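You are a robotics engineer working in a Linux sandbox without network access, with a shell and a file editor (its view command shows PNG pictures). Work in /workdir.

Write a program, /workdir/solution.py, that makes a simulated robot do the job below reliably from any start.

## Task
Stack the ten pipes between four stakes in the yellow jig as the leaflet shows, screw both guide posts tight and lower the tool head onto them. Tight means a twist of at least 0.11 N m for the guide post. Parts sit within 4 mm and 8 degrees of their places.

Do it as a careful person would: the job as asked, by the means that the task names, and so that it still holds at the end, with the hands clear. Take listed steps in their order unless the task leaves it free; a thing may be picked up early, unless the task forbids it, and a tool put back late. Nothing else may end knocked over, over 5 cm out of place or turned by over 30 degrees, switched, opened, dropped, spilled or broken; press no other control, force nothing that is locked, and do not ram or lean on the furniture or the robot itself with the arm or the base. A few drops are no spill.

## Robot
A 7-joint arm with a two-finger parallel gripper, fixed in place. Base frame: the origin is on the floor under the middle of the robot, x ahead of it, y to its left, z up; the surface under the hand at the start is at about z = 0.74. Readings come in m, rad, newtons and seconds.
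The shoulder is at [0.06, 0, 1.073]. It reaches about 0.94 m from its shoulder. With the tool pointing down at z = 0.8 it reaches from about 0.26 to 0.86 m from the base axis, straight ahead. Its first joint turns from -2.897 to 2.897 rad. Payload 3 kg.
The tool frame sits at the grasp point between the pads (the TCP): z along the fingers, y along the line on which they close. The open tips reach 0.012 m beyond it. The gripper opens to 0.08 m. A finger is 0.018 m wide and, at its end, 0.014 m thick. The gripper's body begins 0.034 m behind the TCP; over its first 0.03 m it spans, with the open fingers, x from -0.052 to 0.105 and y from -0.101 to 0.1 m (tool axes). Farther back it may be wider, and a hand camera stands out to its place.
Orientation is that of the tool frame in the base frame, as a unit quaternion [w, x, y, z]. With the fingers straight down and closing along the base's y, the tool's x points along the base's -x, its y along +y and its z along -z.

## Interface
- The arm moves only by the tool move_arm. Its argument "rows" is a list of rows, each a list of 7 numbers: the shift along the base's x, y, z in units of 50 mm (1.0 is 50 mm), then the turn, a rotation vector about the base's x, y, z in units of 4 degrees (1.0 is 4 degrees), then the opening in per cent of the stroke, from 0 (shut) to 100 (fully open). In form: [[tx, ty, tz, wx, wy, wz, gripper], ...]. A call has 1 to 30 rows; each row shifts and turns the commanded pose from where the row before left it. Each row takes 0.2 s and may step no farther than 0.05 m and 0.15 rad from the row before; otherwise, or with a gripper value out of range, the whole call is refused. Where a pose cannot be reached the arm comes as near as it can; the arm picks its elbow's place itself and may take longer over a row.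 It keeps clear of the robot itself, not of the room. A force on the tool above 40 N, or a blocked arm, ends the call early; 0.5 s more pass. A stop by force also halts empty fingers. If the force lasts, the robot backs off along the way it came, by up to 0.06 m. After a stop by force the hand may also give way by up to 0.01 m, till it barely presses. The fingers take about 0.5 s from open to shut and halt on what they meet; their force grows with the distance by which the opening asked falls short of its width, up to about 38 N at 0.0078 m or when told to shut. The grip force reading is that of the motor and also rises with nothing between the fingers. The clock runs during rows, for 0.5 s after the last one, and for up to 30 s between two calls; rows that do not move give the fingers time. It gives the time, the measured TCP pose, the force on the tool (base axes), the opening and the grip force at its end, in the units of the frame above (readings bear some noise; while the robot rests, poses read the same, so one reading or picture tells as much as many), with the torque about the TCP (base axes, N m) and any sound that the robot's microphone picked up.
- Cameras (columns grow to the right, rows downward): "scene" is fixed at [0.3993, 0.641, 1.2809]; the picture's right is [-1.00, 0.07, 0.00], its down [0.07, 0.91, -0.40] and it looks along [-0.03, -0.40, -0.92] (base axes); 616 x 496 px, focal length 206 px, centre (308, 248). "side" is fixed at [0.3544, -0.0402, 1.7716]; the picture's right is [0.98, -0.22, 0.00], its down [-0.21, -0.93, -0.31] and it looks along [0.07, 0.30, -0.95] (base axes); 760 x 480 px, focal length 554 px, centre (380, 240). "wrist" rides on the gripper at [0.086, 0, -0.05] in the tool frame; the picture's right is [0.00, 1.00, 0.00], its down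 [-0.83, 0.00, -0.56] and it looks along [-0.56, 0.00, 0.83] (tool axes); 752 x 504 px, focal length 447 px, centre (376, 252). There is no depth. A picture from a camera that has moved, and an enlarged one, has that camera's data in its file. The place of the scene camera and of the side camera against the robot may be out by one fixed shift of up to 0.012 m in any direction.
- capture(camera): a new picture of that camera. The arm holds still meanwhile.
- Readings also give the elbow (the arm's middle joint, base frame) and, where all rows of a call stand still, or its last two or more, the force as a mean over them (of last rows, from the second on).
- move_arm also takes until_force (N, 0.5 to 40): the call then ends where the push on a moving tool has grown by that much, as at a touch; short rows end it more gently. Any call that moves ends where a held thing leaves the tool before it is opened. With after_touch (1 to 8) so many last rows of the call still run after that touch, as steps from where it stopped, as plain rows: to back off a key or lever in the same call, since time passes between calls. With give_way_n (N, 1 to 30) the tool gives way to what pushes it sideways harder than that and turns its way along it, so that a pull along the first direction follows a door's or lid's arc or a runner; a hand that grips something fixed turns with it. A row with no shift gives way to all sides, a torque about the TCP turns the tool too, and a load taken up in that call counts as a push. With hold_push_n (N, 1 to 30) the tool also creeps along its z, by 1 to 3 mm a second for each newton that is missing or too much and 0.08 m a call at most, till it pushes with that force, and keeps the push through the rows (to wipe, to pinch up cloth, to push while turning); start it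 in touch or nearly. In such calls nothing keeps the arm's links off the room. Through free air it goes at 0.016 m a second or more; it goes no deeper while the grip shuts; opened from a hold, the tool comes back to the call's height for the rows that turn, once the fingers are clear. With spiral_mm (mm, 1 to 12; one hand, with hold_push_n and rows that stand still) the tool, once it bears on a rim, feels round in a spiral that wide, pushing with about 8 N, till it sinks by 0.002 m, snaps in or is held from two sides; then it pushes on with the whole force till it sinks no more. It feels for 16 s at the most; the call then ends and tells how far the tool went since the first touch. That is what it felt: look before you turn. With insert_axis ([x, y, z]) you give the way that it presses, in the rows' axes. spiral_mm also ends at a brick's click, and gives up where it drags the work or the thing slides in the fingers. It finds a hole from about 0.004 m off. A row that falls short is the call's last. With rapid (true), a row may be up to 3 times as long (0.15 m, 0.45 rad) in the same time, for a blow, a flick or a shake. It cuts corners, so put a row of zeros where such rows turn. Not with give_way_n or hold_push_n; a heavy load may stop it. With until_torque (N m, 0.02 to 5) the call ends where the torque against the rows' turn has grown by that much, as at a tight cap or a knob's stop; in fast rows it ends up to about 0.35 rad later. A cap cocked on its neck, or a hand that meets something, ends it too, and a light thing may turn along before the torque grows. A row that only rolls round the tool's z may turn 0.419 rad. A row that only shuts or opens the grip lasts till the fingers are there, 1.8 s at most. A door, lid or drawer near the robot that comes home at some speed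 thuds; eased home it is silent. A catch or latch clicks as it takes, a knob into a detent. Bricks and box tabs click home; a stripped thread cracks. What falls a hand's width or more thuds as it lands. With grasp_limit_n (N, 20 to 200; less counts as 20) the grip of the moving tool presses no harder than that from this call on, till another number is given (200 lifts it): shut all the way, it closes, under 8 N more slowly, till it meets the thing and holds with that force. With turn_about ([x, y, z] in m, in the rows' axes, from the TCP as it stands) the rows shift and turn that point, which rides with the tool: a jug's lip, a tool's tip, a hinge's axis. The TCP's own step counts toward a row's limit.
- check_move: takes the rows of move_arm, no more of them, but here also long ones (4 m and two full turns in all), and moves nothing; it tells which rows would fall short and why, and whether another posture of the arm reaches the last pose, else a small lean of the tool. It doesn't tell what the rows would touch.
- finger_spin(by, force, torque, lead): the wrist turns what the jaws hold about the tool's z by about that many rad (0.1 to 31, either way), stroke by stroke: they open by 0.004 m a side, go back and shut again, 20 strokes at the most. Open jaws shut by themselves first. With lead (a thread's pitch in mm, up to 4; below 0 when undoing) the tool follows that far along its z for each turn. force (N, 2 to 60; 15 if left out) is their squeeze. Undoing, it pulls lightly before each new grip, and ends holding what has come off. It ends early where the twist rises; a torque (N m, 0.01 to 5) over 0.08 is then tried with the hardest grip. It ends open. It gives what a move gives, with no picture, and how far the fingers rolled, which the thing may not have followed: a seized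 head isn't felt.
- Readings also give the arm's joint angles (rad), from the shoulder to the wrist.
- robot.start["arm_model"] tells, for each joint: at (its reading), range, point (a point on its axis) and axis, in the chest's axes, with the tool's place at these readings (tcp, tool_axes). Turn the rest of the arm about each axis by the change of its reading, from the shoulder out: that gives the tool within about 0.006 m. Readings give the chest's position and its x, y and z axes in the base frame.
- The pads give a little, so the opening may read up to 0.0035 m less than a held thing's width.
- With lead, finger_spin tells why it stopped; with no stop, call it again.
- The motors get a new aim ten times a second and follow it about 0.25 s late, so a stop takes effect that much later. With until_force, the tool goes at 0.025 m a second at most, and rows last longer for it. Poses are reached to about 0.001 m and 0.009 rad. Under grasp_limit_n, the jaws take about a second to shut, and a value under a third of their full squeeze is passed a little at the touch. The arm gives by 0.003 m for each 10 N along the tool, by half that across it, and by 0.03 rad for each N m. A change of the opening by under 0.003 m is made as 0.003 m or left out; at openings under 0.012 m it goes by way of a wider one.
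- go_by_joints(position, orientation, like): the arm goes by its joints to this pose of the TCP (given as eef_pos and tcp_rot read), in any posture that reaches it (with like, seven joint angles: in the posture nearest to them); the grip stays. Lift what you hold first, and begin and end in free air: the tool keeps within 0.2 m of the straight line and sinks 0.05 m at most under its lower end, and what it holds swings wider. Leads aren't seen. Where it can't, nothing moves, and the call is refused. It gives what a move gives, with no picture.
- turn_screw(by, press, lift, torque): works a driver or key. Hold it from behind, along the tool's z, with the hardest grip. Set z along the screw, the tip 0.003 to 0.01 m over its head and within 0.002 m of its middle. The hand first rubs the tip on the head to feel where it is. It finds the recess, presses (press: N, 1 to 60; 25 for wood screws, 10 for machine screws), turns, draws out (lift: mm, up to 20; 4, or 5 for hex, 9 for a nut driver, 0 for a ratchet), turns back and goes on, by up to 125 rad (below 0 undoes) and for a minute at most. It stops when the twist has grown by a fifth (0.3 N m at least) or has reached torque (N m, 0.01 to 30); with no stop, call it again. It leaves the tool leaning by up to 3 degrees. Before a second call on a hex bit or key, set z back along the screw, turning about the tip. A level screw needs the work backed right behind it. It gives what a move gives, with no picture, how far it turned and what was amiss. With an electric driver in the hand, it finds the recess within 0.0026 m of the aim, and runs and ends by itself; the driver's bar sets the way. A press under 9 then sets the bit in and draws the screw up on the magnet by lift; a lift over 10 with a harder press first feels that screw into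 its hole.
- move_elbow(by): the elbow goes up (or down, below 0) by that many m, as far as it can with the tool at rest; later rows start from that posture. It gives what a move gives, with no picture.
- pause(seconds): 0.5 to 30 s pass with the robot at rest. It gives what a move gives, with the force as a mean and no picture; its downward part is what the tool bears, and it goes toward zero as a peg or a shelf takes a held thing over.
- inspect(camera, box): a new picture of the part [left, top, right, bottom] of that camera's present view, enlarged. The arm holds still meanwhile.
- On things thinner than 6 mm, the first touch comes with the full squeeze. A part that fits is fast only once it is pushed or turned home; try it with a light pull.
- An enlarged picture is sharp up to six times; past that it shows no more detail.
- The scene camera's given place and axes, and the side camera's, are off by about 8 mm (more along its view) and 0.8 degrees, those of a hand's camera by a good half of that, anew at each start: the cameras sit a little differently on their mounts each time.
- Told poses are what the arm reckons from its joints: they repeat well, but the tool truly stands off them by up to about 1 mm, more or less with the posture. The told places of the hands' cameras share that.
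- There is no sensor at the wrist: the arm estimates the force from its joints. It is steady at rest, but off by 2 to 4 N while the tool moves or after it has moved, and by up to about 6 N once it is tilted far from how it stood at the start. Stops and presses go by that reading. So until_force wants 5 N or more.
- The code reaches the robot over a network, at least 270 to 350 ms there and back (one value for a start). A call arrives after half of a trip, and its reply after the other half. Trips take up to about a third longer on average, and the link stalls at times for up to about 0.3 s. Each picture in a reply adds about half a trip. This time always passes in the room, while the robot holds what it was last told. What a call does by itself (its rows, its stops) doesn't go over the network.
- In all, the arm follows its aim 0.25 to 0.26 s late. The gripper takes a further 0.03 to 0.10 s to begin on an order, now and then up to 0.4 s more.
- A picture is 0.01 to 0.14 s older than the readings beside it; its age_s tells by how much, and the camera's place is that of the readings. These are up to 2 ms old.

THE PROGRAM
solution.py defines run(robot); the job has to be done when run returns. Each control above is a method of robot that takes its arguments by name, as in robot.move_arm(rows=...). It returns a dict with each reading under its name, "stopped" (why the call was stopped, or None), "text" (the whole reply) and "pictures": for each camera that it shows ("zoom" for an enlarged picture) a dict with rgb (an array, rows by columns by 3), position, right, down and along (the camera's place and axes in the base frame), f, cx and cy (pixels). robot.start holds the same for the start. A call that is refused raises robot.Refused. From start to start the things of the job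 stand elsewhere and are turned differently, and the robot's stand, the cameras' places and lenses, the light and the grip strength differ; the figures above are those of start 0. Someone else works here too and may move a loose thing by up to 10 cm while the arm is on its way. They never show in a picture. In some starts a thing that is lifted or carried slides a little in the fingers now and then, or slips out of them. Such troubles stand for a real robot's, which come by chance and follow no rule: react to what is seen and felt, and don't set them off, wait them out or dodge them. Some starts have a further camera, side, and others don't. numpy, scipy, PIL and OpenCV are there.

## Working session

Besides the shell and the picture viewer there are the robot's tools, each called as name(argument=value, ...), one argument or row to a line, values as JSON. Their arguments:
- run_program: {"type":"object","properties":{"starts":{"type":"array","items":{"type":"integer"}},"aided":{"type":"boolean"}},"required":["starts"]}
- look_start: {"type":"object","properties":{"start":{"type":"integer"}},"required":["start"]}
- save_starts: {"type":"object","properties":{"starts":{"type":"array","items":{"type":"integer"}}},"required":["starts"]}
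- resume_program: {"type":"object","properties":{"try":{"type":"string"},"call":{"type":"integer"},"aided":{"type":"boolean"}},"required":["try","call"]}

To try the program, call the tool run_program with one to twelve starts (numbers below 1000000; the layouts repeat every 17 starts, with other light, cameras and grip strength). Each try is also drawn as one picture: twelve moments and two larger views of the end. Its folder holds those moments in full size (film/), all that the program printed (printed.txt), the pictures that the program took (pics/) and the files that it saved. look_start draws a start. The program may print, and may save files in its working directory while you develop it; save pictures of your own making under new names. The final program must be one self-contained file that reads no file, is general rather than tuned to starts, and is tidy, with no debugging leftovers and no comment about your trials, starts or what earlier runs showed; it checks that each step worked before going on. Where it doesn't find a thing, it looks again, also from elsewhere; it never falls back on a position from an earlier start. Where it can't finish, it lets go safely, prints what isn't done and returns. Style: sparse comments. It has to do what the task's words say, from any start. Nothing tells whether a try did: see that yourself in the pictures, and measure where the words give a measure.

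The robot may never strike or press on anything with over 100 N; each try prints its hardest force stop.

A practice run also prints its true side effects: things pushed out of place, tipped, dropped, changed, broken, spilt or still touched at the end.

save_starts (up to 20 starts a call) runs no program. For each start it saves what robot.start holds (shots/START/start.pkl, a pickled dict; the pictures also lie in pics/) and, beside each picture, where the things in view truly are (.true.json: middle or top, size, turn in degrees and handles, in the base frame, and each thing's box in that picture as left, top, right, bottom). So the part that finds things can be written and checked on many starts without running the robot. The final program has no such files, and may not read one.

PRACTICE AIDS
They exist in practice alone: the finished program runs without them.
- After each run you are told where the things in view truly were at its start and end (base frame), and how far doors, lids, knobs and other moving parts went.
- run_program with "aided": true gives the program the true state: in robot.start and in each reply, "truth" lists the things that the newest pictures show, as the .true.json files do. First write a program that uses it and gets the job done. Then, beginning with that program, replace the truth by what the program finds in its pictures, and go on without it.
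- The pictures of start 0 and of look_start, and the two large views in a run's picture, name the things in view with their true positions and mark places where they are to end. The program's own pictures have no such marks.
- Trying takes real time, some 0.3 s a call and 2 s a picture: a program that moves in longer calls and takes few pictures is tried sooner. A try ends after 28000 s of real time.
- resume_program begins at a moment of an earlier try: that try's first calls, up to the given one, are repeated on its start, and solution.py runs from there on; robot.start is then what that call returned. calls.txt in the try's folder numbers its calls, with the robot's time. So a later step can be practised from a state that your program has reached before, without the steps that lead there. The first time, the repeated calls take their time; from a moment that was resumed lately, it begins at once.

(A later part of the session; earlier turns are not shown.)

```bash
cd /workdir && cat src/f_job.py
```

```text
# ---------------------------------------------------------------- the job

TALLEST = TABLE + 0.235
TIGHT_ENOUGH, TIGHTER = 0.135, (0.17, 0.21)
THREAD = 18


class Job:
    def __init__(self, robot):
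        self.arm, self.bench = Arm(robot), None
        self.tight, self.sighted, self.misses = set(), set(), []
        self.pushes, self.searches, self.nudges = Counter(), Counter(), {kind: [] for kind in KINDS}
        self.load = self.hold = self.in_hand = None

    # ------------------------------------------------------------ getting about

    def travel(self, goal, floor=TABLE + 0.09):
        """Goes up, across at the lowest clear height, and down to the goal."""
        # An upper arm that has rolled this far would soon run the shoulder into its stop.
        if abs(self.arm.reading["joint angles"][2]) > 1:
            self.arm.follow(way(self.arm.aim, goal, TALLEST + 0.25)[0])
            self.arm.unwind()
        start, things = self.arm.aim, self.bench.things(self.load) if self.bench else []
        points = hand_points(round(max(self.arm.opening, self.arm.reading["width"]), 3))[0]
        if self.load:
            skin = placed(self.in_hand, self.load.kind.skin)
            points = np.r_[points, skin, skin - self.load.kind.sag * start[2, :3]]
        lowest = max(start[2, 3], goal[2, 3])
        for height in steps(lowest, max(lowest, 1.25), 0.015):
            legs = way(start, goal, height)
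            swept = placed(np.r_[legs[0][-1:], legs[1]], points)
            if swept[..., 2].min() > floor and gaps(swept, things, cap=0.02).min() > 0.013:
                break
        self.arm.follow(np.concatenate(legs))

    def view_of(self, target, yaw, slant, distance):
        """Looks at a point from about that side and slant, with the hand above all that can stand on the bench."""
        turn, lean, far = grid(yaw * np.array([1, 0.75, 0.5]), slant + steps(-8, 32, 8), (0, 0.04, 0.08)).T
        bearing = np.arctan2(target[1], target[0] - SHOULDER[0])
        tools = pose(target, np.outer(bearing + turn * DEG, Z)) @ DOWN @ pose(turn=np.outer(26 - lean, DEG * Y))
        tools = tools @ pose(np.outer(distance + far, (np.sin(26 * DEG), 0, -np.cos(26 * DEG))) - (0.086, 0, -0.05))
        costs = strain(tools) + abs(turn - yaw) / 30 + abs(lean - slant) / 12 + 15 * far
        points, things = hand_points(0.08)[0], self.bench.things() if self.bench else []
        for k in np.argsort(costs)[:np.isfinite(costs).sum()]:
            hand = placed(tools[k], points)
            if hand[:, 2].min() > TALLEST and gaps(hand, things).min() > 0.02:
                self.travel(tools[k], TALLEST)
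                self.arm.unwind()
                return [self.arm.look()]
        return []

    def views_around(self, target, distance):
        yaws = (-75, 0, 75) if polar(self.arm.aim)[5] + MIDDLE_YAW < 0 else (75, 0, -75)
        return [view for yaw in yaws for view in self.view_of(target, yaw, 24, distance)]

    def views_over(self, points):
        return [view for x, y, _ in points for view in self.views_around(np.array([x, y, TABLE + 0.06]), 0.44)]

    # ------------------------------------------------------------ finding things

    def set_up(self):
        """Finds the jig, learns the hand camera's errors from it, and finds the parts."""
        guess = find_jig([View(picture, Camera()) for picture in self.arm.robot.start["pictures"].values()])
        bearings = np.array([45, 20, 70, -10, -45]) * DEG
        sweep = [SHOULDER * X + (0.55 * np.cos(a), 0.55 * np.sin(a), TABLE) for a in bearings]
        for target in ([] if guess is None else [origin(guess)]) + sweep:
            if self.calibrate(target):
                break
        else:
            raise Trouble("the yellow jig wasn't found")
        views = self.jig_views + self.views_over([self.bench.point(x, 0) for x in (0.31, -0.31)])
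        self.bench.note_leaflet(find_leaflet(views, self.bench.frame))
        self.survey([], views)
        self.bench.note_holders()

    def calibrate(self, target):
        camera = self.arm.camera = Camera()
        views = self.view_of(target, 0, 16, 0.46)
        guess = find_jig(views)
        if guess is None or not views[0].shows(views[0].pixels(origin(guess)), 30):
            return False
        camera.light = balance(views[0], guess)
        views = self.views_around(origin(guess), 0.35) + self.view_of(origin(guess), -30, 42, 0.4)
        jig = Thing(JIG, guess)
        for reaches in ((24, 16, 10, 6), (4, 3, 2, 2, 2)):
            score = align(views, jig, np.array([0.02, 0.02, 0.0003, 0, 0, 0.1]), jig.pose, (), reaches, calibrate=True)
        if score > 0.4:
            self.bench, self.jig_views = Bench(jig), views
        return score > 0.4

    def survey(self, targets, views=()):
        """Looks from all sides at these points, and then elsewhere until every part is accounted for."""
        bench, views = self.bench, [*views, *self.views_over(targets)]
        self.take_stock(views)
        for y in (-0.05, 0.1, -0.2):
            elsewhere = [bench.point(x, y) for x in (0, 0.3, -0.3, 0.5, -0.5)]
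            for target in sorted(elsewhere, key=lambda point: np.linalg.norm(point - origin(self.arm.aim))):
                if not any(bench.missing(kind) for kind in KINDS):
                    return
                views = views[-3:] + self.views_over([target])
                self.take_stock(views)
        if not bench.parts:
            raise Trouble("no parts were found")

    def take_stock(self, views):
        """Forgets the parts that aren't where they were, and searches the pictures for all that are missing."""
        bench = self.bench
        for part in list(bench.parts):
            seeing = [view for view in views if view.shows(view.pixels(origin(part.pose)), 30)]
            if len(seeing) > 1 and not (part in bench.seated() and bench.covering(part, bench.parts)):
                seen = Thing(part.shape, part.pose, part.kind)
                score = align(seeing, seen, spread(0.002, 1), seen.pose, bench.things(part))
                if score < part.kind.sure * (0.4 if part in bench.seated() else 0.85):
                    bench.parts.remove(part)
                elif part not in bench.seated():
                    part.pose = grounded(seen, bench.fixtures).pose
        for kind in KINDS:
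            if bench.missing(kind):
                bench.parts += search(views, kind, bench.missing(kind), bench.frame, bench.things())
        bench.match()

    def confirm(self, part, sigma):
        """Refines a part's pose by one picture from where the hand is; it has to be there."""
        score = align([self.arm.look()], part, sigma, pose(origin(part.pose)), self.bench.things(part))
        if score < part.kind.likely:
            raise self.doubt(part, f"a {part.kind.name} isn't where it should be")

    def doubt(self, part, why):
        """Forgets where the part is, so that it is looked for afresh."""
        self.bench.parts.remove(part)
        return Upset(why)

    # ------------------------------------------------------------ handling

    def plan(self, part, goals, by_way_of=(), movable=()):
        """The first hop that takes the part toward one of the goals, or None; movable parts may be in its way."""
        bench, arm, source = self.bench, self.arm, self.bench.source(part)
        if source is None or not goals or (bench.covering(part, bench.loose()) and not movable):
            return None
        stops = [bench.stop(part, source, False, movable), *(bench.stop(part, spot) for spot in by_way_of),
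                 *(bench.stop(part, spot, True, movable) for spot in goals)]
        for tool in self.misses:
            stops[0].avoid(tool, 4)
        for _ in range(40):
            hop = cheapest(stops, len(goals))
            if hop is None:
                break
            stop, g = hop
            (start, take), (goal, leave) = stops[0].best(g), stop.best(g)
            there = [*self.waypoints(arm.aim, backed(take, HOVER)), take]
            if not arm.reaches(there):
                stops[0].avoid(take)
            elif not arm.reaches([*there, *self.waypoints(take, leave), backed(leave, HOVER)]):
                stop.avoid(leave)
            else:
                return Hold(part.kind.grasps[g], source, start, stop.spot, goal)
        return None

    @staticmethod
    def waypoints(start, goal):
        up, across, down = way(start, goal, max(start[2, 3], goal[2, 3], TABLE + 0.16) + 0.03)
        return [up[-1], *(some[-1] for some in np.array_split(across, min(4, len(across)))), down[-1]]

    def approach(self, part, grasp):
        """Brings the open fingers round the part."""
        arm = self.arm
        arm.opening = grasp.opening
        self.travel(backed(part.pose @ grasp.pose, HOVER))
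        self.confirm(part, spread(np.array([0.002, 0.002, 0.0005]), np.array([0.2, 0.2, 1])))
        tool = part.pose @ grasp.pose
        arm.move(backed(tool, HOVER - 0.015))
        if arm.feel(tool) > 0.003:
            self.misses.append(tool)
            raise self.doubt(part, "something is in the hand's way")
        if arm.reading["stopped"]:
            arm.move(backed(arm.pose, 0.0012))

    def pick(self, part, hold):
        arm, grasp = self.arm, hold.grasp
        part.pose = hold.start
        self.approach(part, grasp)
        width = arm.grip(0)
        if not -0.005 < width - grasp.width < 0.003:
            arm.grip(grasp.opening)
            self.misses.append(arm.pose)
            raise self.doubt(part, f"the {part.kind.name} isn't between the fingers")
        # The pads centre and square the part; it can only be off along them.
        off = np.linalg.inv(arm.pose) @ part.pose @ grasp.pose
        self.in_hand = pose(origin(off) * (1, 0, 1), turn_between(np.eye(4), off) * Y) @ np.linalg.inv(grasp.pose)
        self.load, self.hold = part, hold
        taken = shifted(arm.aim, hold.source.pull)
        if hold.source.pull.any():
            arm.run(arm.line(taken, 0.02), until_force=15)
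        arm.move(shifted(taken, (hold.source.depth + 0.015) * Z), 0.015)
        if abs(arm.reading["width"] - width) > 0.002:
            arm.feel(taken)
            self.load = None
            raise self.doubt(part, f"the {part.kind.name} slid in the fingers")

    def aim_at(self, spot, goal):
        """The tool pose that puts the held part at the goal, from a picture of the part and of the jig."""
        arm, part, jig = self.arm, self.load, Thing(JIG, self.bench.jig.pose)
        view, part.pose = arm.look(), arm.pose @ self.in_hand
        find_in_hand(view, part, arm.pose, arm.reading["width"])
        self.in_hand = np.linalg.inv(arm.pose) @ part.pose
        if spot in self.bench.seats and part.kind in (STAKE, POST):
            align([view], jig, np.array([0.001, 0.001, 0.0002, 0, 0, 0.001]), jig.pose, self.bench.parts)
        return jig.pose @ np.linalg.inv(self.bench.jig.pose) @ goal @ np.linalg.inv(self.in_hand)

    def lower(self, spot, goal):
        """Brings the held part down to the goal; returns whether it got there."""
        arm = self.arm
        self.travel(shifted(goal @ np.linalg.inv(self.in_hand), spot.hover * Z))
        for radius in (4, 8) if spot.depth else (0,):
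            tool = self.aim_at(spot, goal)
            arm.move(shifted(tool, (spot.depth + 0.012) * Z))
            arm.creep(shifted(tool, -(0.008 if spot.depth else 0.005 * spot.touch) * Z))
            if spot.depth and arm.pose[2, 3] - tool[2, 3] > 0.0022:
                arm.wiggle_down(radius)
            high = arm.pose[2, 3] - tool[2, 3]
            if (-0.0055 < high < spot.depth / 2) if spot.depth else high < 0.006:
                return True
            arm.move(shifted(arm.pose, (tool[2, 3] + spot.hover - arm.pose[2, 3]) * Z))
        return False

    def let_go(self, opening):
        self.load = None
        self.arm.grip(opening)
        self.arm.move(backed(self.arm.aim, 0.03), 0.008)
        self.arm.move(backed(self.arm.aim, HOVER - 0.03))

    def carry(self, part, hold):
        spot = hold.spot
        self.pick(part, hold)
        if not self.lower(spot, hold.goal):
            self.misses.append(hold.start @ hold.grasp.pose)
            raise Upset(f"the {part.kind.name} doesn't go into its place")
        self.let_go(hold.grasp.width + 0.0047 if spot.snug else hold.grasp.opening)
        part.pose = spot.rest
        if spot.depth:
            self.confirm(part, spread(np.array([0.001, 0.001, 0.004]), 0.3))
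        elif spot.snug:
            self.sighted.discard(part)
        else:
            self.survey([origin(spot.pose)])
        self.bench.match()

    def bring(self, part, goals, by_way_of=()):
        """Moves the part one hop toward one of the goals; returns whether there is a way."""
        hold = self.plan(part, goals, by_way_of)
        if hold:
            self.carry(part, hold)
        return bool(hold)

    def set_aside(self, part):
        k = part.kind.long_axis
        return self.bring(part, [spot for spot in self.bench.rests(part, part.kind.lying[:1])
                                 if np.linalg.norm(origin(spot.pose) - origin(part.pose)) > 0.03
                                 or abs(axis(spot.pose, k) @ axis(part.pose, k)) < 0.98])

    def make_room(self, part, seat):
        """Clears away one of the loose parts that keep the hand from taking this one to the seat."""
        bench = self.bench
        movable = [other for other in bench.loose() if other is not part]
        hold = self.plan(part, [seat], bench.rests(part, part.kind.lying), movable)
        blockers = bench.covering(part, movable)
        for spot, at in ((hold.source, hold.start), (hold.spot, hold.goal)) if hold else ():
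            blockers += spot.blockers(hold.grasp, at @ hold.grasp.pose, movable)
        return any((other.kind is seat.kind and self.bring(other, [seat])) or self.set_aside(other)
                   for other in blockers)

    def clear_around(self, part):
        """Takes one of the loose parts that lie near this one farther away."""
        def near(kind, T):
            return part.distance(placed(T, kind.skin), 0.1).min() < 0.07

        return any(self.bring(other, [spot for spot in self.bench.rests(other, other.kind.lying[:1])
                                      if not near(other.kind, spot.pose)])
                   for other in self.bench.loose() if other is not part and near(other.kind, other.pose))

    def push(self, start, end, force):
        """A stroke of the shut fingertips; returns whether it came to its end."""
        arm = self.arm
        arm.opening = 0
        self.travel(backed(start, 0.06))
        if arm.feel(start) > 0.003:
            raise Upset("something is in the hand's way")
        through = arm.run(arm.line(end, 0.004), until_force=force)
        arm.move(shifted(arm.aim, 0.004 * unit(origin(start) - origin(end))))
        arm.move(backed(arm.aim, 0.06))
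        return through

    def nudge(self, part):
        """Pushes a lying part that the fingers can't get round to where there is more room."""
        tried = self.nudges[part.kind]
        if part.kind.round and abs(part.pose[2, 2]) < 0.6 and len(tried) < 6:
            for start, end in self.bench.strokes(part):
                fresh = all(np.linalg.norm(origin(start) - earlier) > apart for earlier, apart in tried)
                if fresh and self.arm.reaches([*self.waypoints(self.arm.aim, backed(start, 0.06)), start, end]):
                    tried.append((origin(start), 0.003))
                    if not self.push(start, end, 10):
                        tried[-1] = origin(start), 0.03
                    self.bench.parts.remove(part)
                    self.survey([origin(end)])
                    return True
        return False

    def fill(self, seat):
        """Takes one step toward filling the seat; returns whether any was possible."""
        bench = self.bench
        strays = [part for part in bench.loose() if bench.in_the_way(part)]
        if any(part.kind is not seat.kind and self.set_aside(part) for part in strays):
            return True
        parts, away = [part for part in bench.loose() if part.kind is seat.kind], axis(bench.frame, 1)
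        parts.sort(key=lambda part: (part not in strays, part in bench.laid_out, origin(part.pose) @ away))
        return any(self.bring(part, [seat]) or self.bring(part, [seat], bench.rests(part, part.kind.lying))
                   or self.make_room(part, seat) or self.nudge(part) for part in parts[:4])

    def sight_along(self, seat):
        """Checks from above its end that a pipe lies in its seat, and measures how far along."""
        pipe, along = seat.part, seat.overhang()
        self.travel(shifted(seat.hand_above(-0.1 * Z + 0.03 * X), along))
        view, pipe.pose = self.arm.look(), shifted(seat.rest, along)
        clear = find_mouth(view, pipe, 0.02, 0.003, 0) > 0.5
        score = align([view], pipe, spread(np.array([0.001, 0.002, 0.0002]), 0.5), pipe.pose, self.bench.things(pipe))
        if not clear or score < 0.3 * PIPE.sure:
            raise self.doubt(pipe, "a pipe isn't in its seat")
        self.sighted.add(pipe)

    def sight_stack(self):
        """Sees from in front which seats hold a pipe and how far along, taking most of them to lie true."""
        bench = self.bench
        bench.match()
        stacked = sum(part.kind is PIPE for part in bench.seated())
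        for view in self.view_of(bench.point(0, -0.07, 0.09), 0, 42, 0.33) if stacked > 2 else ():
            seen = {seat: Thing(PIPE.shape, seat.rest, PIPE) for seat in bench.seats if seat.kind is PIPE}
            moves = {seat: origin(pipe.pose) - origin(seat.rest) for seat, pipe in seen.items()
                     if find_mouth(view, pipe, 0.025, 0.001, 0) > (0.25 if seat.part else 0.7)}
            for seat in moves if len(moves) > 2 else ():
                if not seat.part:
                    seat.part = seen[seat]
                    bench.parts = [part for part in bench.parts if part.distance(origin(seat.rest)) > 0] + [seat.part]
                seat.part.pose = shifted(seen[seat].pose, -np.median(list(moves.values()), 0))

    def square_up(self, seat, covered):
        """Pushes a pipe that sticks out of the stack home with the shut fingertips; returns whether it could."""
        for start, home in self.bench.end_pushes(seat):
            hand = placed(np.array([backed(start, 0.04), start, home]), hand_points(0)[0])
            blockers = [part for part in self.bench.loose() if gaps(hand, [part]).min() < 0.003]
            if blockers:
                return any(self.set_aside(part) for part in blockers)
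            if self.arm.reaches([*self.waypoints(self.arm.aim, backed(start, 0.06)), start, home]):
                self.push(start, home, 20)
                seat.part.pose = seat.rest
                self.sighted.discard(seat.part)
                if covered:
                    self.sight_stack()
                return True
        return False

    def uncover(self, seat):
        """Puts the top pipe back in a rack if that lets the hand get at the end of this one."""
        bench = self.bench
        top = [other for other in bench.seats if other.kind is PIPE][-1]
        return bool(top.part and not bench.covering(top.part, bench.parts) and any(bench.end_pushes(seat, top))
                    and self.bring(top.part, bench.rests(top.part, ())))

    def tighten(self, seat):
        arm, post = self.arm, seat.part
        stop = self.bench.stop(post, Spot(POST, pose(origin(post.pose))), arriving=False)
        stop.settle(0)
        post.pose = stop.best(0)[0]
        self.approach(post, POST.grasps[0])
        rolled = 0.0
        for _ in range(4):
            tight, turn = arm.twist(30, TIGHT_ENOUGH)
            rolled += turn
            if tight:
                break
        # A weak grip slips before the higher twists, and then has given all it can.
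        for torque in TIGHTER:
            if not arm.twist(1, torque)[0]:
                break
        self.let_go(POST.grasps[0].opening)
        post.pose = seat.rest
        self.confirm(post, spread(np.array([0.001, 0.001, 0.004]), 0.3))
        if not tight or (rolled < 0.8 * THREAD and post.pose[2, 3] > seat.rest[2, 3]):
            raise Upset("a guide post isn't screwed home")
        self.tight.add(seat)

    def free_hand(self):
        """Puts back what the hand still holds, and draws it away."""
        arm = self.arm
        if self.load and arm.reading["width"] > self.hold.grasp.width / 2:
            back = False
            with suppress(Upset):
                arm.move(shifted(arm.aim, 0.02 * Z))
                back = self.lower(self.hold.source, self.hold.start)
            if not back and arm.reading["width"] > self.hold.grasp.width / 2:
                with suppress(Upset):
                    arm.feel(shifted(arm.aim, (TABLE + 0.02 - arm.aim[2, 3]) * Z))
        if self.load:
            self.bench.parts.remove(self.load)
        self.load = None
        arm.grip(max(arm.opening, arm.reading["width"] + 0.008))
        arm.run(arm.line(backed(arm.aim, 0.05), 0.015), until_force=15)

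    def look_afresh(self, seat):
        """Frees, or else searches anew for, the parts of which none could be brought to the seat."""
        bench = self.bench
        parts = [part for part in bench.loose() if part.kind is seat.kind]
        if any(self.clear_around(part) for part in parts):
            return
        self.searches[seat] += 1
        if self.searches[seat] > 2:
            raise Trouble(f"no {seat.kind.name} can be brought to its place")
        bench.parts = [part for part in bench.parts if part not in parts]
        self.survey([origin(part.pose) for part in parts[:2]] or [origin(seat.pose)])

    def step(self):
        """Does the next thing that is left to do; returns whether there was any."""
        bench = self.bench
        bench.match()
        self.tight = {seat for seat in self.tight if seat.part}
        for seat in bench.seats:
            if seat.kind is PIPE and seat.part:
                covered = bench.covering(seat.part, bench.parts)
                if not covered and seat.part not in self.sighted:
                    self.sight_along(seat)
                    return True
                if seat.error() > (0.0032 if covered else 0.0022) and self.pushes[seat] < 4:
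                    self.pushes[seat] += 1
                    if self.square_up(seat, covered) or (covered and self.uncover(seat)):
                        return True
            if seat.part and (seat.kind is not POST or seat in self.tight):
                continue
            if seat.part:
                self.tighten(seat)
            elif not self.fill(seat):
                # A stake that can't be had yet may come free as the pipes go; it still fits in afterwards.
                if seat.kind is STAKE and not all(s.part for s in bench.seats if s.kind is PIPE):
                    continue
                self.look_afresh(seat)
            return True
        return False

    def inspect(self, target):
        """Looks over the stack and the bench about the target, trusting nothing that was seen before."""
        self.sighted.clear()
        self.sight_stack()
        self.survey([target])

    def work(self):
        """Takes step after step, looking the bench over after each upset and once more at the end."""
        upsets, ready, pending, inspected = 0, False, False, False
        for _ in range(120):
            try:
                if not ready:
                    self.set_up()
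                elif pending:
                    self.free_hand()
                    self.inspect(origin(self.arm.pose))
                ready, pending = True, False
                if self.step():
                    inspected = False
                elif inspected:
                    return
                else:
                    self.inspect(self.bench.point(0, 0))
                    inspected = True
            except Upset as error:
                print(f"Looking again: {error}.")
                upsets, pending = upsets + 1, True
                if upsets > 15:
                    break
        raise Trouble("too many steps went wrong")

    def withdraw(self):
        for _ in range(3):
            with suppress(Upset):
                if self.load or self.arm.pose[2, 3] < TALLEST:
                    self.free_hand()
                self.travel(cartesian(np.array([[0.4, polar(self.arm.aim)[1], TALLEST + 0.17, 0, 0, 0]]))[0])
                return
        print("The hand may not be clear of the work.")

    def left_to_do(self):
        filled = [seat for seat in self.bench.seats if seat.part] if self.bench else []
        left = {f"place {kind.name}": kind.count - sum(seat.kind is kind for seat in filled) for kind in KINDS}
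        left["push pipe home"] = sum(seat.kind is PIPE and seat.error() > 0.004 for seat in filled)
        left["tighten guide post"] = POST.count - len(self.tight)
        return [f"{task} ({count})" for task, count in left.items() if count]


def run(robot):
    job = Job(robot)
    try:
        job.work()
    except Exception as error:
        print(f"Stopping: {error}.")
    job.withdraw()
    left = job.left_to_do()
    print("Not done: " + ", ".join(left) if left else "Done: the stack is built, the posts are tight, the head is on.")
```

```bash
cd /workdir && cat src/e_plan.py
```

```text
# ---------------------------------------------------------------- planning

HOVER = 0.08
POINTINGS = (directions(20, 40)[:, None] @ SPINS[2:24:3] @ DOWN).reshape(-1, 4, 4)
AT_RIM = np.array([pose(turn=lean * Y) @ pose((0.0095, 0, 0.012), spin * Z) @ DOWN
                   for lean, spin in grid(steps(0, 42, 7), (0, 180)) * DEG]
                  + [pose(turn=-side * 12 * DEG * X) @ pose((0.0145, side * 0.008, 0.012), -side * np.pi / 2 * Z) @ DOWN
                     for side in SIDES])
Hold = namedtuple("Hold", "grasp source start spot goal")


def squared(T):
    """The pose turned about its z so that its x points down, or ahead if it stands."""
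    x, y, _ = rotated(T[:3, :3].T, X if abs(T[2, 2]) > 0.9 else -Z)
    return T @ pose(turn=np.arctan2(y, x) * Z)


class Spot:
    """A pose in which a part is taken or let go, depth deep in a socket or on a pin, and the pose it then rests in.

    At a snug spot there is just room for the hand, in the poses given by twins, among the parts already seated."""

    def __init__(self, kind, T, depth=0.0, rest=None, snug=False, touch=True, pull=0 * Z):
        if kind.round and not snug:
            T = squared(T)
        self.kind, self.pose, self.depth, self.snug, self.touch, self.pull = kind, T, depth, snug, touch, pull
        self.hover = depth + 0.018 + (kind.sag if depth else 0)
        self.rest = T if rest is None else rest
        self.twins = pose(turn=[0 * X, np.pi * X]) if snug else kind.twins
        self.body = Thing(kind.shape, self.rest, kind)
        self.part = None

    def holds(self, part):
        off, k = origin(part.pose) - origin(self.rest), self.kind.long_axis
        if self.snug:
            off = off - axis(self.rest) * np.clip(off @ axis(self.rest), -0.02, 0.02)
        return (part.kind is self.kind and np.linalg.norm(off[:2]) < 0.006 and abs(off[2]) < 0.009
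                and abs(axis(part.pose, k) @ axis(self.rest, k)) > 0.99
                and (part.kind is not HEAD or part.pose[2, 2] > 0.99))

    def around(self, tool):
        """The tool poses on the way in and out."""
        raised = shifted(tool, self.pull + np.outer((0, 0.3, 0.6, 1), self.hover * Z))
        return np.r_[[tool], backed(tool, steps(0.015, HOVER, 0.02)), raised]

    def blockers(self, grasp, tool, parts):
        hand = placed(self.around(tool), hand_points(grasp.opening)[0])
        return [part for part in parts if gaps(hand, [part], cap=0.004)[1:].min(initial=1) < 0.0035]

    def overhang(self):
        """How far the part lies from its rest along its axis, as a vector."""
        return (origin(self.part.pose) - origin(self.rest)) @ axis(self.rest) * axis(self.rest)

    def error(self):
        return np.linalg.norm(self.overhang())

    def hand_above(self, offset):
        """The easier of the two upright tool poses along a lying pipe, moved from its middle in the tool's axes."""
        tools = self.rest @ self.twins @ DOWN @ pose(turn=-np.pi / 2 * Y) @ pose(offset)
        return tools[strain(tools).argmin()]


def gaps(points, things, room=0.0, cap=0.03):
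    """The least distance from the points to the table, and to each thing near them."""
    low, high = points.reshape(-1, 3).min(0) - cap, points.reshape(-1, 3).max(0) + cap
    near = [thing for thing in things if thing.reaches_into(low, high)]
    return np.array([(d - room).min() for d in (points[..., 2] - TABLE, *(t.distance(points, cap) for t in near))])


class Stop:
    """All ways for the hand to be at a spot, by grasp and twin, with costs that are worked out when needed."""

    def __init__(self, spot, things, arriving=True, movable=()):
        self.spot, self.things, self.movable, self.grasps = spot, things, movable, spot.kind.grasps
        self.tools = (spot.pose @ spot.twins)[None] @ np.array([grasp.pose for grasp in self.grasps])[:, None]
        self.costs = strain(self.tools)
        self.costs[placed(self.tools, HAND_CORNERS)[..., 2].min(-1) < TABLE] = np.inf
        if arriving and (spot.depth or spot.snug):
            self.costs[[not grasp.exact for grasp in self.grasps]] = np.inf
        # A part that is laid on the bare table may roll a little, so the hand wants more room there.
        self.margin, self.unease = (0.012, 8) if arriving and not (spot.depth or spot.snug) else (0.008, 3)
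        self.checked = ~np.isfinite(self.costs)

    def crowding(self, grasp, tool):
        points, room = hand_points(grasp.opening)
        if gaps(placed(tool, points), self.things, room, 0.005).min() < 0.0005:
            return np.inf
        around = self.spot.around(tool)
        hand = gaps(placed(around, points), self.things, room, 0.012)
        arm = gaps(forearm_points(tool), self.things, ARM_RADIUS, 0.1)
        if min(hand.min(), arm.min()) < 0.0005 or np.isinf(strain(around)).any():
            return np.inf
        return (ramp(hand[0], 0.003, 0) + self.unease * np.sum(ramp(hand[1:], self.margin, 0) ** 2)
                + 5 * np.sum(ramp(arm, 0.04, 0) ** 2) + 5 * len(self.spot.blockers(grasp, tool, self.movable)))

    def settle(self, g):
        """Finds the best twin for a grasp; returns whether that was known already."""
        known = True
        while not self.checked[g, t := self.costs[g].argmin()]:
            self.costs[g, t] += self.crowding(self.grasps[g], self.tools[g, t])
            self.checked[g, t], known = True, False
        return known

    def best(self, g):
        t = self.costs[g].argmin()
        return self.spot.pose @ self.spot.twins[t], self.tools[g, t]

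    def avoid(self, tool, cost=np.inf):
        """Makes the poses that are like this one dearer."""
        alike = (angle(axis(self.tools), axis(tool)) < 5 * DEG) & (angle(axis(self.tools, 0), axis(tool, 0)) < 20 * DEG)
        self.costs[alike & (np.linalg.norm(origin(self.tools) - origin(tool), axis=-1) < 0.03)] += cost
        self.checked |= np.isinf(self.costs)


def cheapest(stops, goals):
    """The first hop, as stop and grasp, on the cheapest way from stop 0 to one of the last so many stops."""
    grasp_costs = np.array([grasp.cost for grasp in stops[0].grasps]) + 4
    places = np.array([origin(stop.spot.pose) for stop in stops])
    distances = np.linalg.norm(places[:, None] - places, axis=-1)
    ends = np.array([stop.costs.min(1) for stop in stops])
    for _ in range(1500):
        hops = ends[:, None] + (ends + grasp_costs)
        totals, before = dijkstra(hops.min(2) + distances, indices=0, return_predecessors=True)
        last = len(stops) - goals + totals[-goals:].argmin()
        if totals[last] > 45:
            break
        known = True
        while last:
            pair = before[last], last
            g, last = hops[pair].argmin(), pair[0]
            for k in pair:
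                known &= stops[k].settle(g)
                ends[k, g] = stops[k].costs[g].min()
        if known:
            return stops[pair[1]], g
    return None


class Bench:
    """What is known to be on the bench. Its frame is the jig's, on the table."""

    def __init__(self, jig):
        self.jig, self.frame = jig, jig.pose @ pose(-PLATE * Z)
        self.backdrop = Thing(BACKDROP, self.frame @ pose(0.17 * Y) @ LEAN)
        self.fixtures = [jig, Thing(BEVEL, self.frame), Thing(CLUTTER, self.frame), self.backdrop]
        self.parts, self.laid_out, self.homes, self.seats = [], [], [], list(self.plan())

    def plan(self):
        """The seats in the leaflet's order."""
        on_jig = self.jig.pose
        for y, x in grid((0.045, -0.045), (0.083, -0.083)):
            yield Spot(STAKE, on_jig @ pose((x, y, 0.039)), depth=0.0205)
        lying = pose(turn=-np.pi / 2 * X) @ pose(turn=np.pi / 2 * Z)
        for row, count in enumerate((4, 3, 2, 1)):
            for k in range(count):
                rest = np.array([((count - 1) / 2 - k) * PITCH, 0, 0.04 + 0.0276 * row])
                # The fingers don't fit between two pipes: one is set down a little aside and rolls home,
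                # and the last of a row is let go just over its place from a hand that leans outward.
                last = k > 0 and k == count - 1 and row == 0
                aside = (0, 0, 0.0085) if last else (-0.012, 0, 0.0053 if row else 0.0073) if k else (0, 0, 0)
                yield Spot(PIPE, on_jig @ pose(rest + aside, -27 * DEG * Y * last) @ lying,
                           rest=on_jig @ pose(rest) @ lying, snug=True, touch=not last)
        for x in (-0.124, 0.124):
            yield Spot(POST, on_jig @ pose((x, 0, 0.145)), depth=0.0055, rest=on_jig @ pose((x, 0, 0.1425)))
        yield Spot(HEAD, on_jig @ pose((0, 0, 0.2115), np.pi / 2 * Z), depth=0.029)

    def point(self, x, y, height=0.0):
        return placed(self.frame, np.array([x, y, height]))

    def beyond(self, points):
        """How far the points reach out of the part of the bench that is good to work on."""
        return np.maximum(abs(placed(np.linalg.inv(self.frame), points)[:, :2]) - (0.52, 0.19), 0).max()

    def things(self, *but):
        return [thing for thing in self.fixtures + self.parts if thing not in but]

    def seated(self):
        return [seat.part for seat in self.seats if seat.part]

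    def loose(self):
        return [part for part in self.parts if part not in self.seated()]

    def missing(self, kind):
        return max(kind.count - sum(part.kind is kind for part in self.parts), 0)

    def note_leaflet(self, T):
        """Once the leaflet is found, the hand needn't keep out of all the room behind the jig."""
        if T is not None:
            self.backdrop.shape, self.backdrop.pose = LEAFLET_ROOM, T

    def note_holders(self):
        """Adds the racks and sockets under the parts as they were laid out."""
        self.laid_out = list(self.parts)
        places = placed(np.linalg.inv(self.frame), np.array([origin(part.pose) for part in self.parts]))
        for part, (x, y, z) in zip(self.parts, places):
            under = self.frame @ pose((places[abs(places[:, 0] - x) < 0.015, 0].mean(), y, 0))
            if part.kind is PIPE and z > 0.025:
                self.fixtures.append(Thing(CRADLE, under))
                self.homes.append(Spot(PIPE, part.pose))
            elif part.kind in (STAKE, POST) and abs(part.pose[2, 2]) > 0.98:
                self.fixtures.append(Thing(SOCKET, under))
                self.homes.append(Spot(part.kind, part.pose, depth=0.018 if part.kind is STAKE else 0.0105))

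    def match(self):
        """Settles which parts are in their seats."""
        for seat in self.seats:
            seat.part = next((part for part in self.parts if seat.holds(part)), None)

    def in_the_way(self, part):
        return gaps(placed(part.pose, part.kind.skin), [seat.body for seat in self.seats])[1:].min(initial=1) < 0.008

    @staticmethod
    def covering(part, others, moved=0 * Z):
        above = placed(shifted(part.pose, moved + np.outer((0.01, 0.02, 0.035), Z)), part.kind.skin)
        return [other for other in others if other is not part and gaps(above, [other]).min() < -0.002]

    def source(self, part):
        """The part's spot, with the pull that gets it out from under the stack; None if it is trapped."""
        if not self.covering(part, self.seated()):
            depth = max([spot.depth for spot in self.homes + self.seats if spot.holds(part)], default=0.0)
            return Spot(part.kind, part.pose, depth)
        for length in sorted(steps(-0.14, 0.14, 0.01), key=abs)[3:]:
            pull = length * axis(part.pose, part.kind.long_axis)
            pull[2] = max(pull[2], 0) + 0.002
            swept = placed(shifted(part.pose, np.outer(steps(0.1, 1, 0.1), pull)), part.kind.skin)
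            if (gaps(swept, self.things(part)).min() > -0.003
                    and not self.covering(part, self.seated(), pull * (1 - 0.01 / abs(length)))):
                return Spot(part.kind, part.pose, pull=pull)
        return None

    def rests(self, part, poses):
        """Free spots for the part: its kind's empty holders, and the table between the fixtures."""
        kind, others = part.kind, [other for other in self.parts if other is not part]
        spots = [home for home in self.homes if home.kind is kind and not home.holds(part)
                 and gaps(placed(home.pose, kind.skin), others).min() > 0.004]
        keep_off, free = self.things(part) + [seat.body for seat in self.seats], []
        for x, y, yaw in grid(steps(-0.5, 0.48, 0.035), steps(-0.155, 0.125, 0.04), steps(0, 270, 90) * DEG):
            for lying in poses:
                T = self.frame @ pose((x, y, 0), yaw * Z) @ lying
                skin = placed(T, kind.skin[::2])
                if not self.beyond(skin):
                    free.append((gaps(skin, keep_off, cap=0.06)[1:].min(initial=0.06), T))
        for room, T in sorted(free, key=lambda f: -f[0]):
            if room > 0.015 and not any(np.linalg.norm(origin(T) - origin(spot.pose)) < 0.08 and
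                                        np.linalg.norm(turn_between(T, spot.pose)) < 0.1 for spot in spots):
                spots.append(Spot(kind, T))
        return spots

    def pushes(self, part):
        """Level pushes on a lying rod, as point, inward normal and shift; first those toward the most open ground."""
        kind, T, others, found = part.kind, squared(part.pose), self.things(part), []
        ends = {1: kind.shape.low[2], -1: kind.shape.high[2]}
        # At worst it may be pushed against a rack, which turns it.
        no_go = [thing for thing in others if thing.shape not in (SOCKET, CRADLE)]
        for side, length in grid(SIDES, (0.025, 0.05, 0.08)):
            on_end = grid([0], (0, 0.005, -0.005, 0.01, -0.01), [ends[side]])
            on_side = grid([0], [-side * kind.girth / 2], (0, 0.7 * ends[1], 0.7 * ends[-1]))
            for points, inward in ((on_end, side * Z), (on_side, side * Y)):
                inward = unit(rotated(T, inward) * (1, 1, 0))
                shift = length * inward
                swept = placed(shifted(T, np.outer(steps(0.2, 1, 0.2), shift) + 0.002 * Z), kind.skin)
                # Pushed sideways over an edge, a rod would roll away.
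                borne = gaps(origin(T) + shift - (kind.girth / 2 + 0.004) * Z, others).min() < 0
                safe = self.beyond(swept[-1]) <= self.beyond(swept[0])
                if (borne or points is on_end) and safe and gaps(swept, no_go).min() > -0.0015:
                    above = placed(shifted(T, shift + np.outer((0.02, 0.06), Z)), kind.core)
                    room = np.min([other.distance(above, 0.06) for other in others], 0).mean()
                    room -= gaps(swept, others).min() < -0.0015
                    found += [(room, point, inward, shift) for point in placed(T, points)]
        return [push[1:] for push in sorted(found, key=lambda push: -push[0])]

    def strokes(self, part):
        """For each push that the shut fingertips have room for, the tool's first and last pose."""
        (hand, room), others = hand_points(0), self.things(part)
        tip = hand[hand[:, 2] > -0.013]
        for (point, inward, shift), under in product(self.pushes(part), (0.0035, -0.0025)):
            tools = pose(turn=np.arctan2(inward[1], inward[0]) * Z) @ POINTINGS @ pose(-0.012 * Z)
            tips = placed(tools, tip)
            lowest = tips[..., 2].min(1)
            ahead = np.where(tips[..., 2] - lowest[:, None] < under + part.kind.girth / 2, tips @ inward, -1).max(1)
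            tools = shifted(tools, point - np.outer(ahead + 0.004, inward) - np.outer(lowest + under, Z))
            meets = part.distance(placed(tools, tip) + 0.01 * inward).min(1) < -0.0022
            costs = np.where(meets, strain(tools) + strain(shifted(tools, shift)), np.inf)
            for tool in tools[np.argsort(costs)[:np.isfinite(costs).sum()]]:
                passed = shifted(tool, np.outer(steps(0, 1, 0.25), shift))
                checks = (tool, [part, *others]), (passed, others), (backed(passed[::4, None], (0.03, 0.06)), others)
                if (all(gaps(placed(poses, hand), things, room, 0.005).min() > 0.0012 for poses, things in checks)
                        and gaps(forearm_points(tool), others, ARM_RADIUS, 0.1).min() > 0.01):
                    yield tool, passed[-1]
                    break

    def end_pushes(self, seat, *emptied):
        """The tool's first and last poses for pushing a pipe home, easiest first; the hand leans off the stack."""
        out, (hand, room) = seat.overhang(), hand_points(0)
        rim = pose(origin(seat.rest) + PIPE.shape.high[2] * unit(out) + 0.007 * Z, np.arctan2(out[1], out[0]) * Z)
        others = [self.jig, self.backdrop, *(s.body for s in self.seats if s.part and s not in (seat, *emptied))]
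        homes = rim @ AT_RIM
        costs = strain(homes)
        for home in homes[np.argsort(costs)[:np.isfinite(costs).sum()]]:
            start = shifted(home, out + 0.0065 * unit(out))
            passed = placed(np.r_[[home], backed(start, steps(0, 0.06, 0.02))], hand)
            if (gaps(passed, others, room).min() > -0.0015
                    and gaps(forearm_points(start), others, ARM_RADIUS, 0.1).min() > 0.003):
                yield start, home

    def stop(self, part, spot, arriving=True, movable=()):
        beside = [self.jig, *(other for other in self.seated() if other.kind in (PIPE, STAKE))] if spot.snug else []
        return Stop(spot, self.things(part, *beside, *movable), arriving, movable)
```

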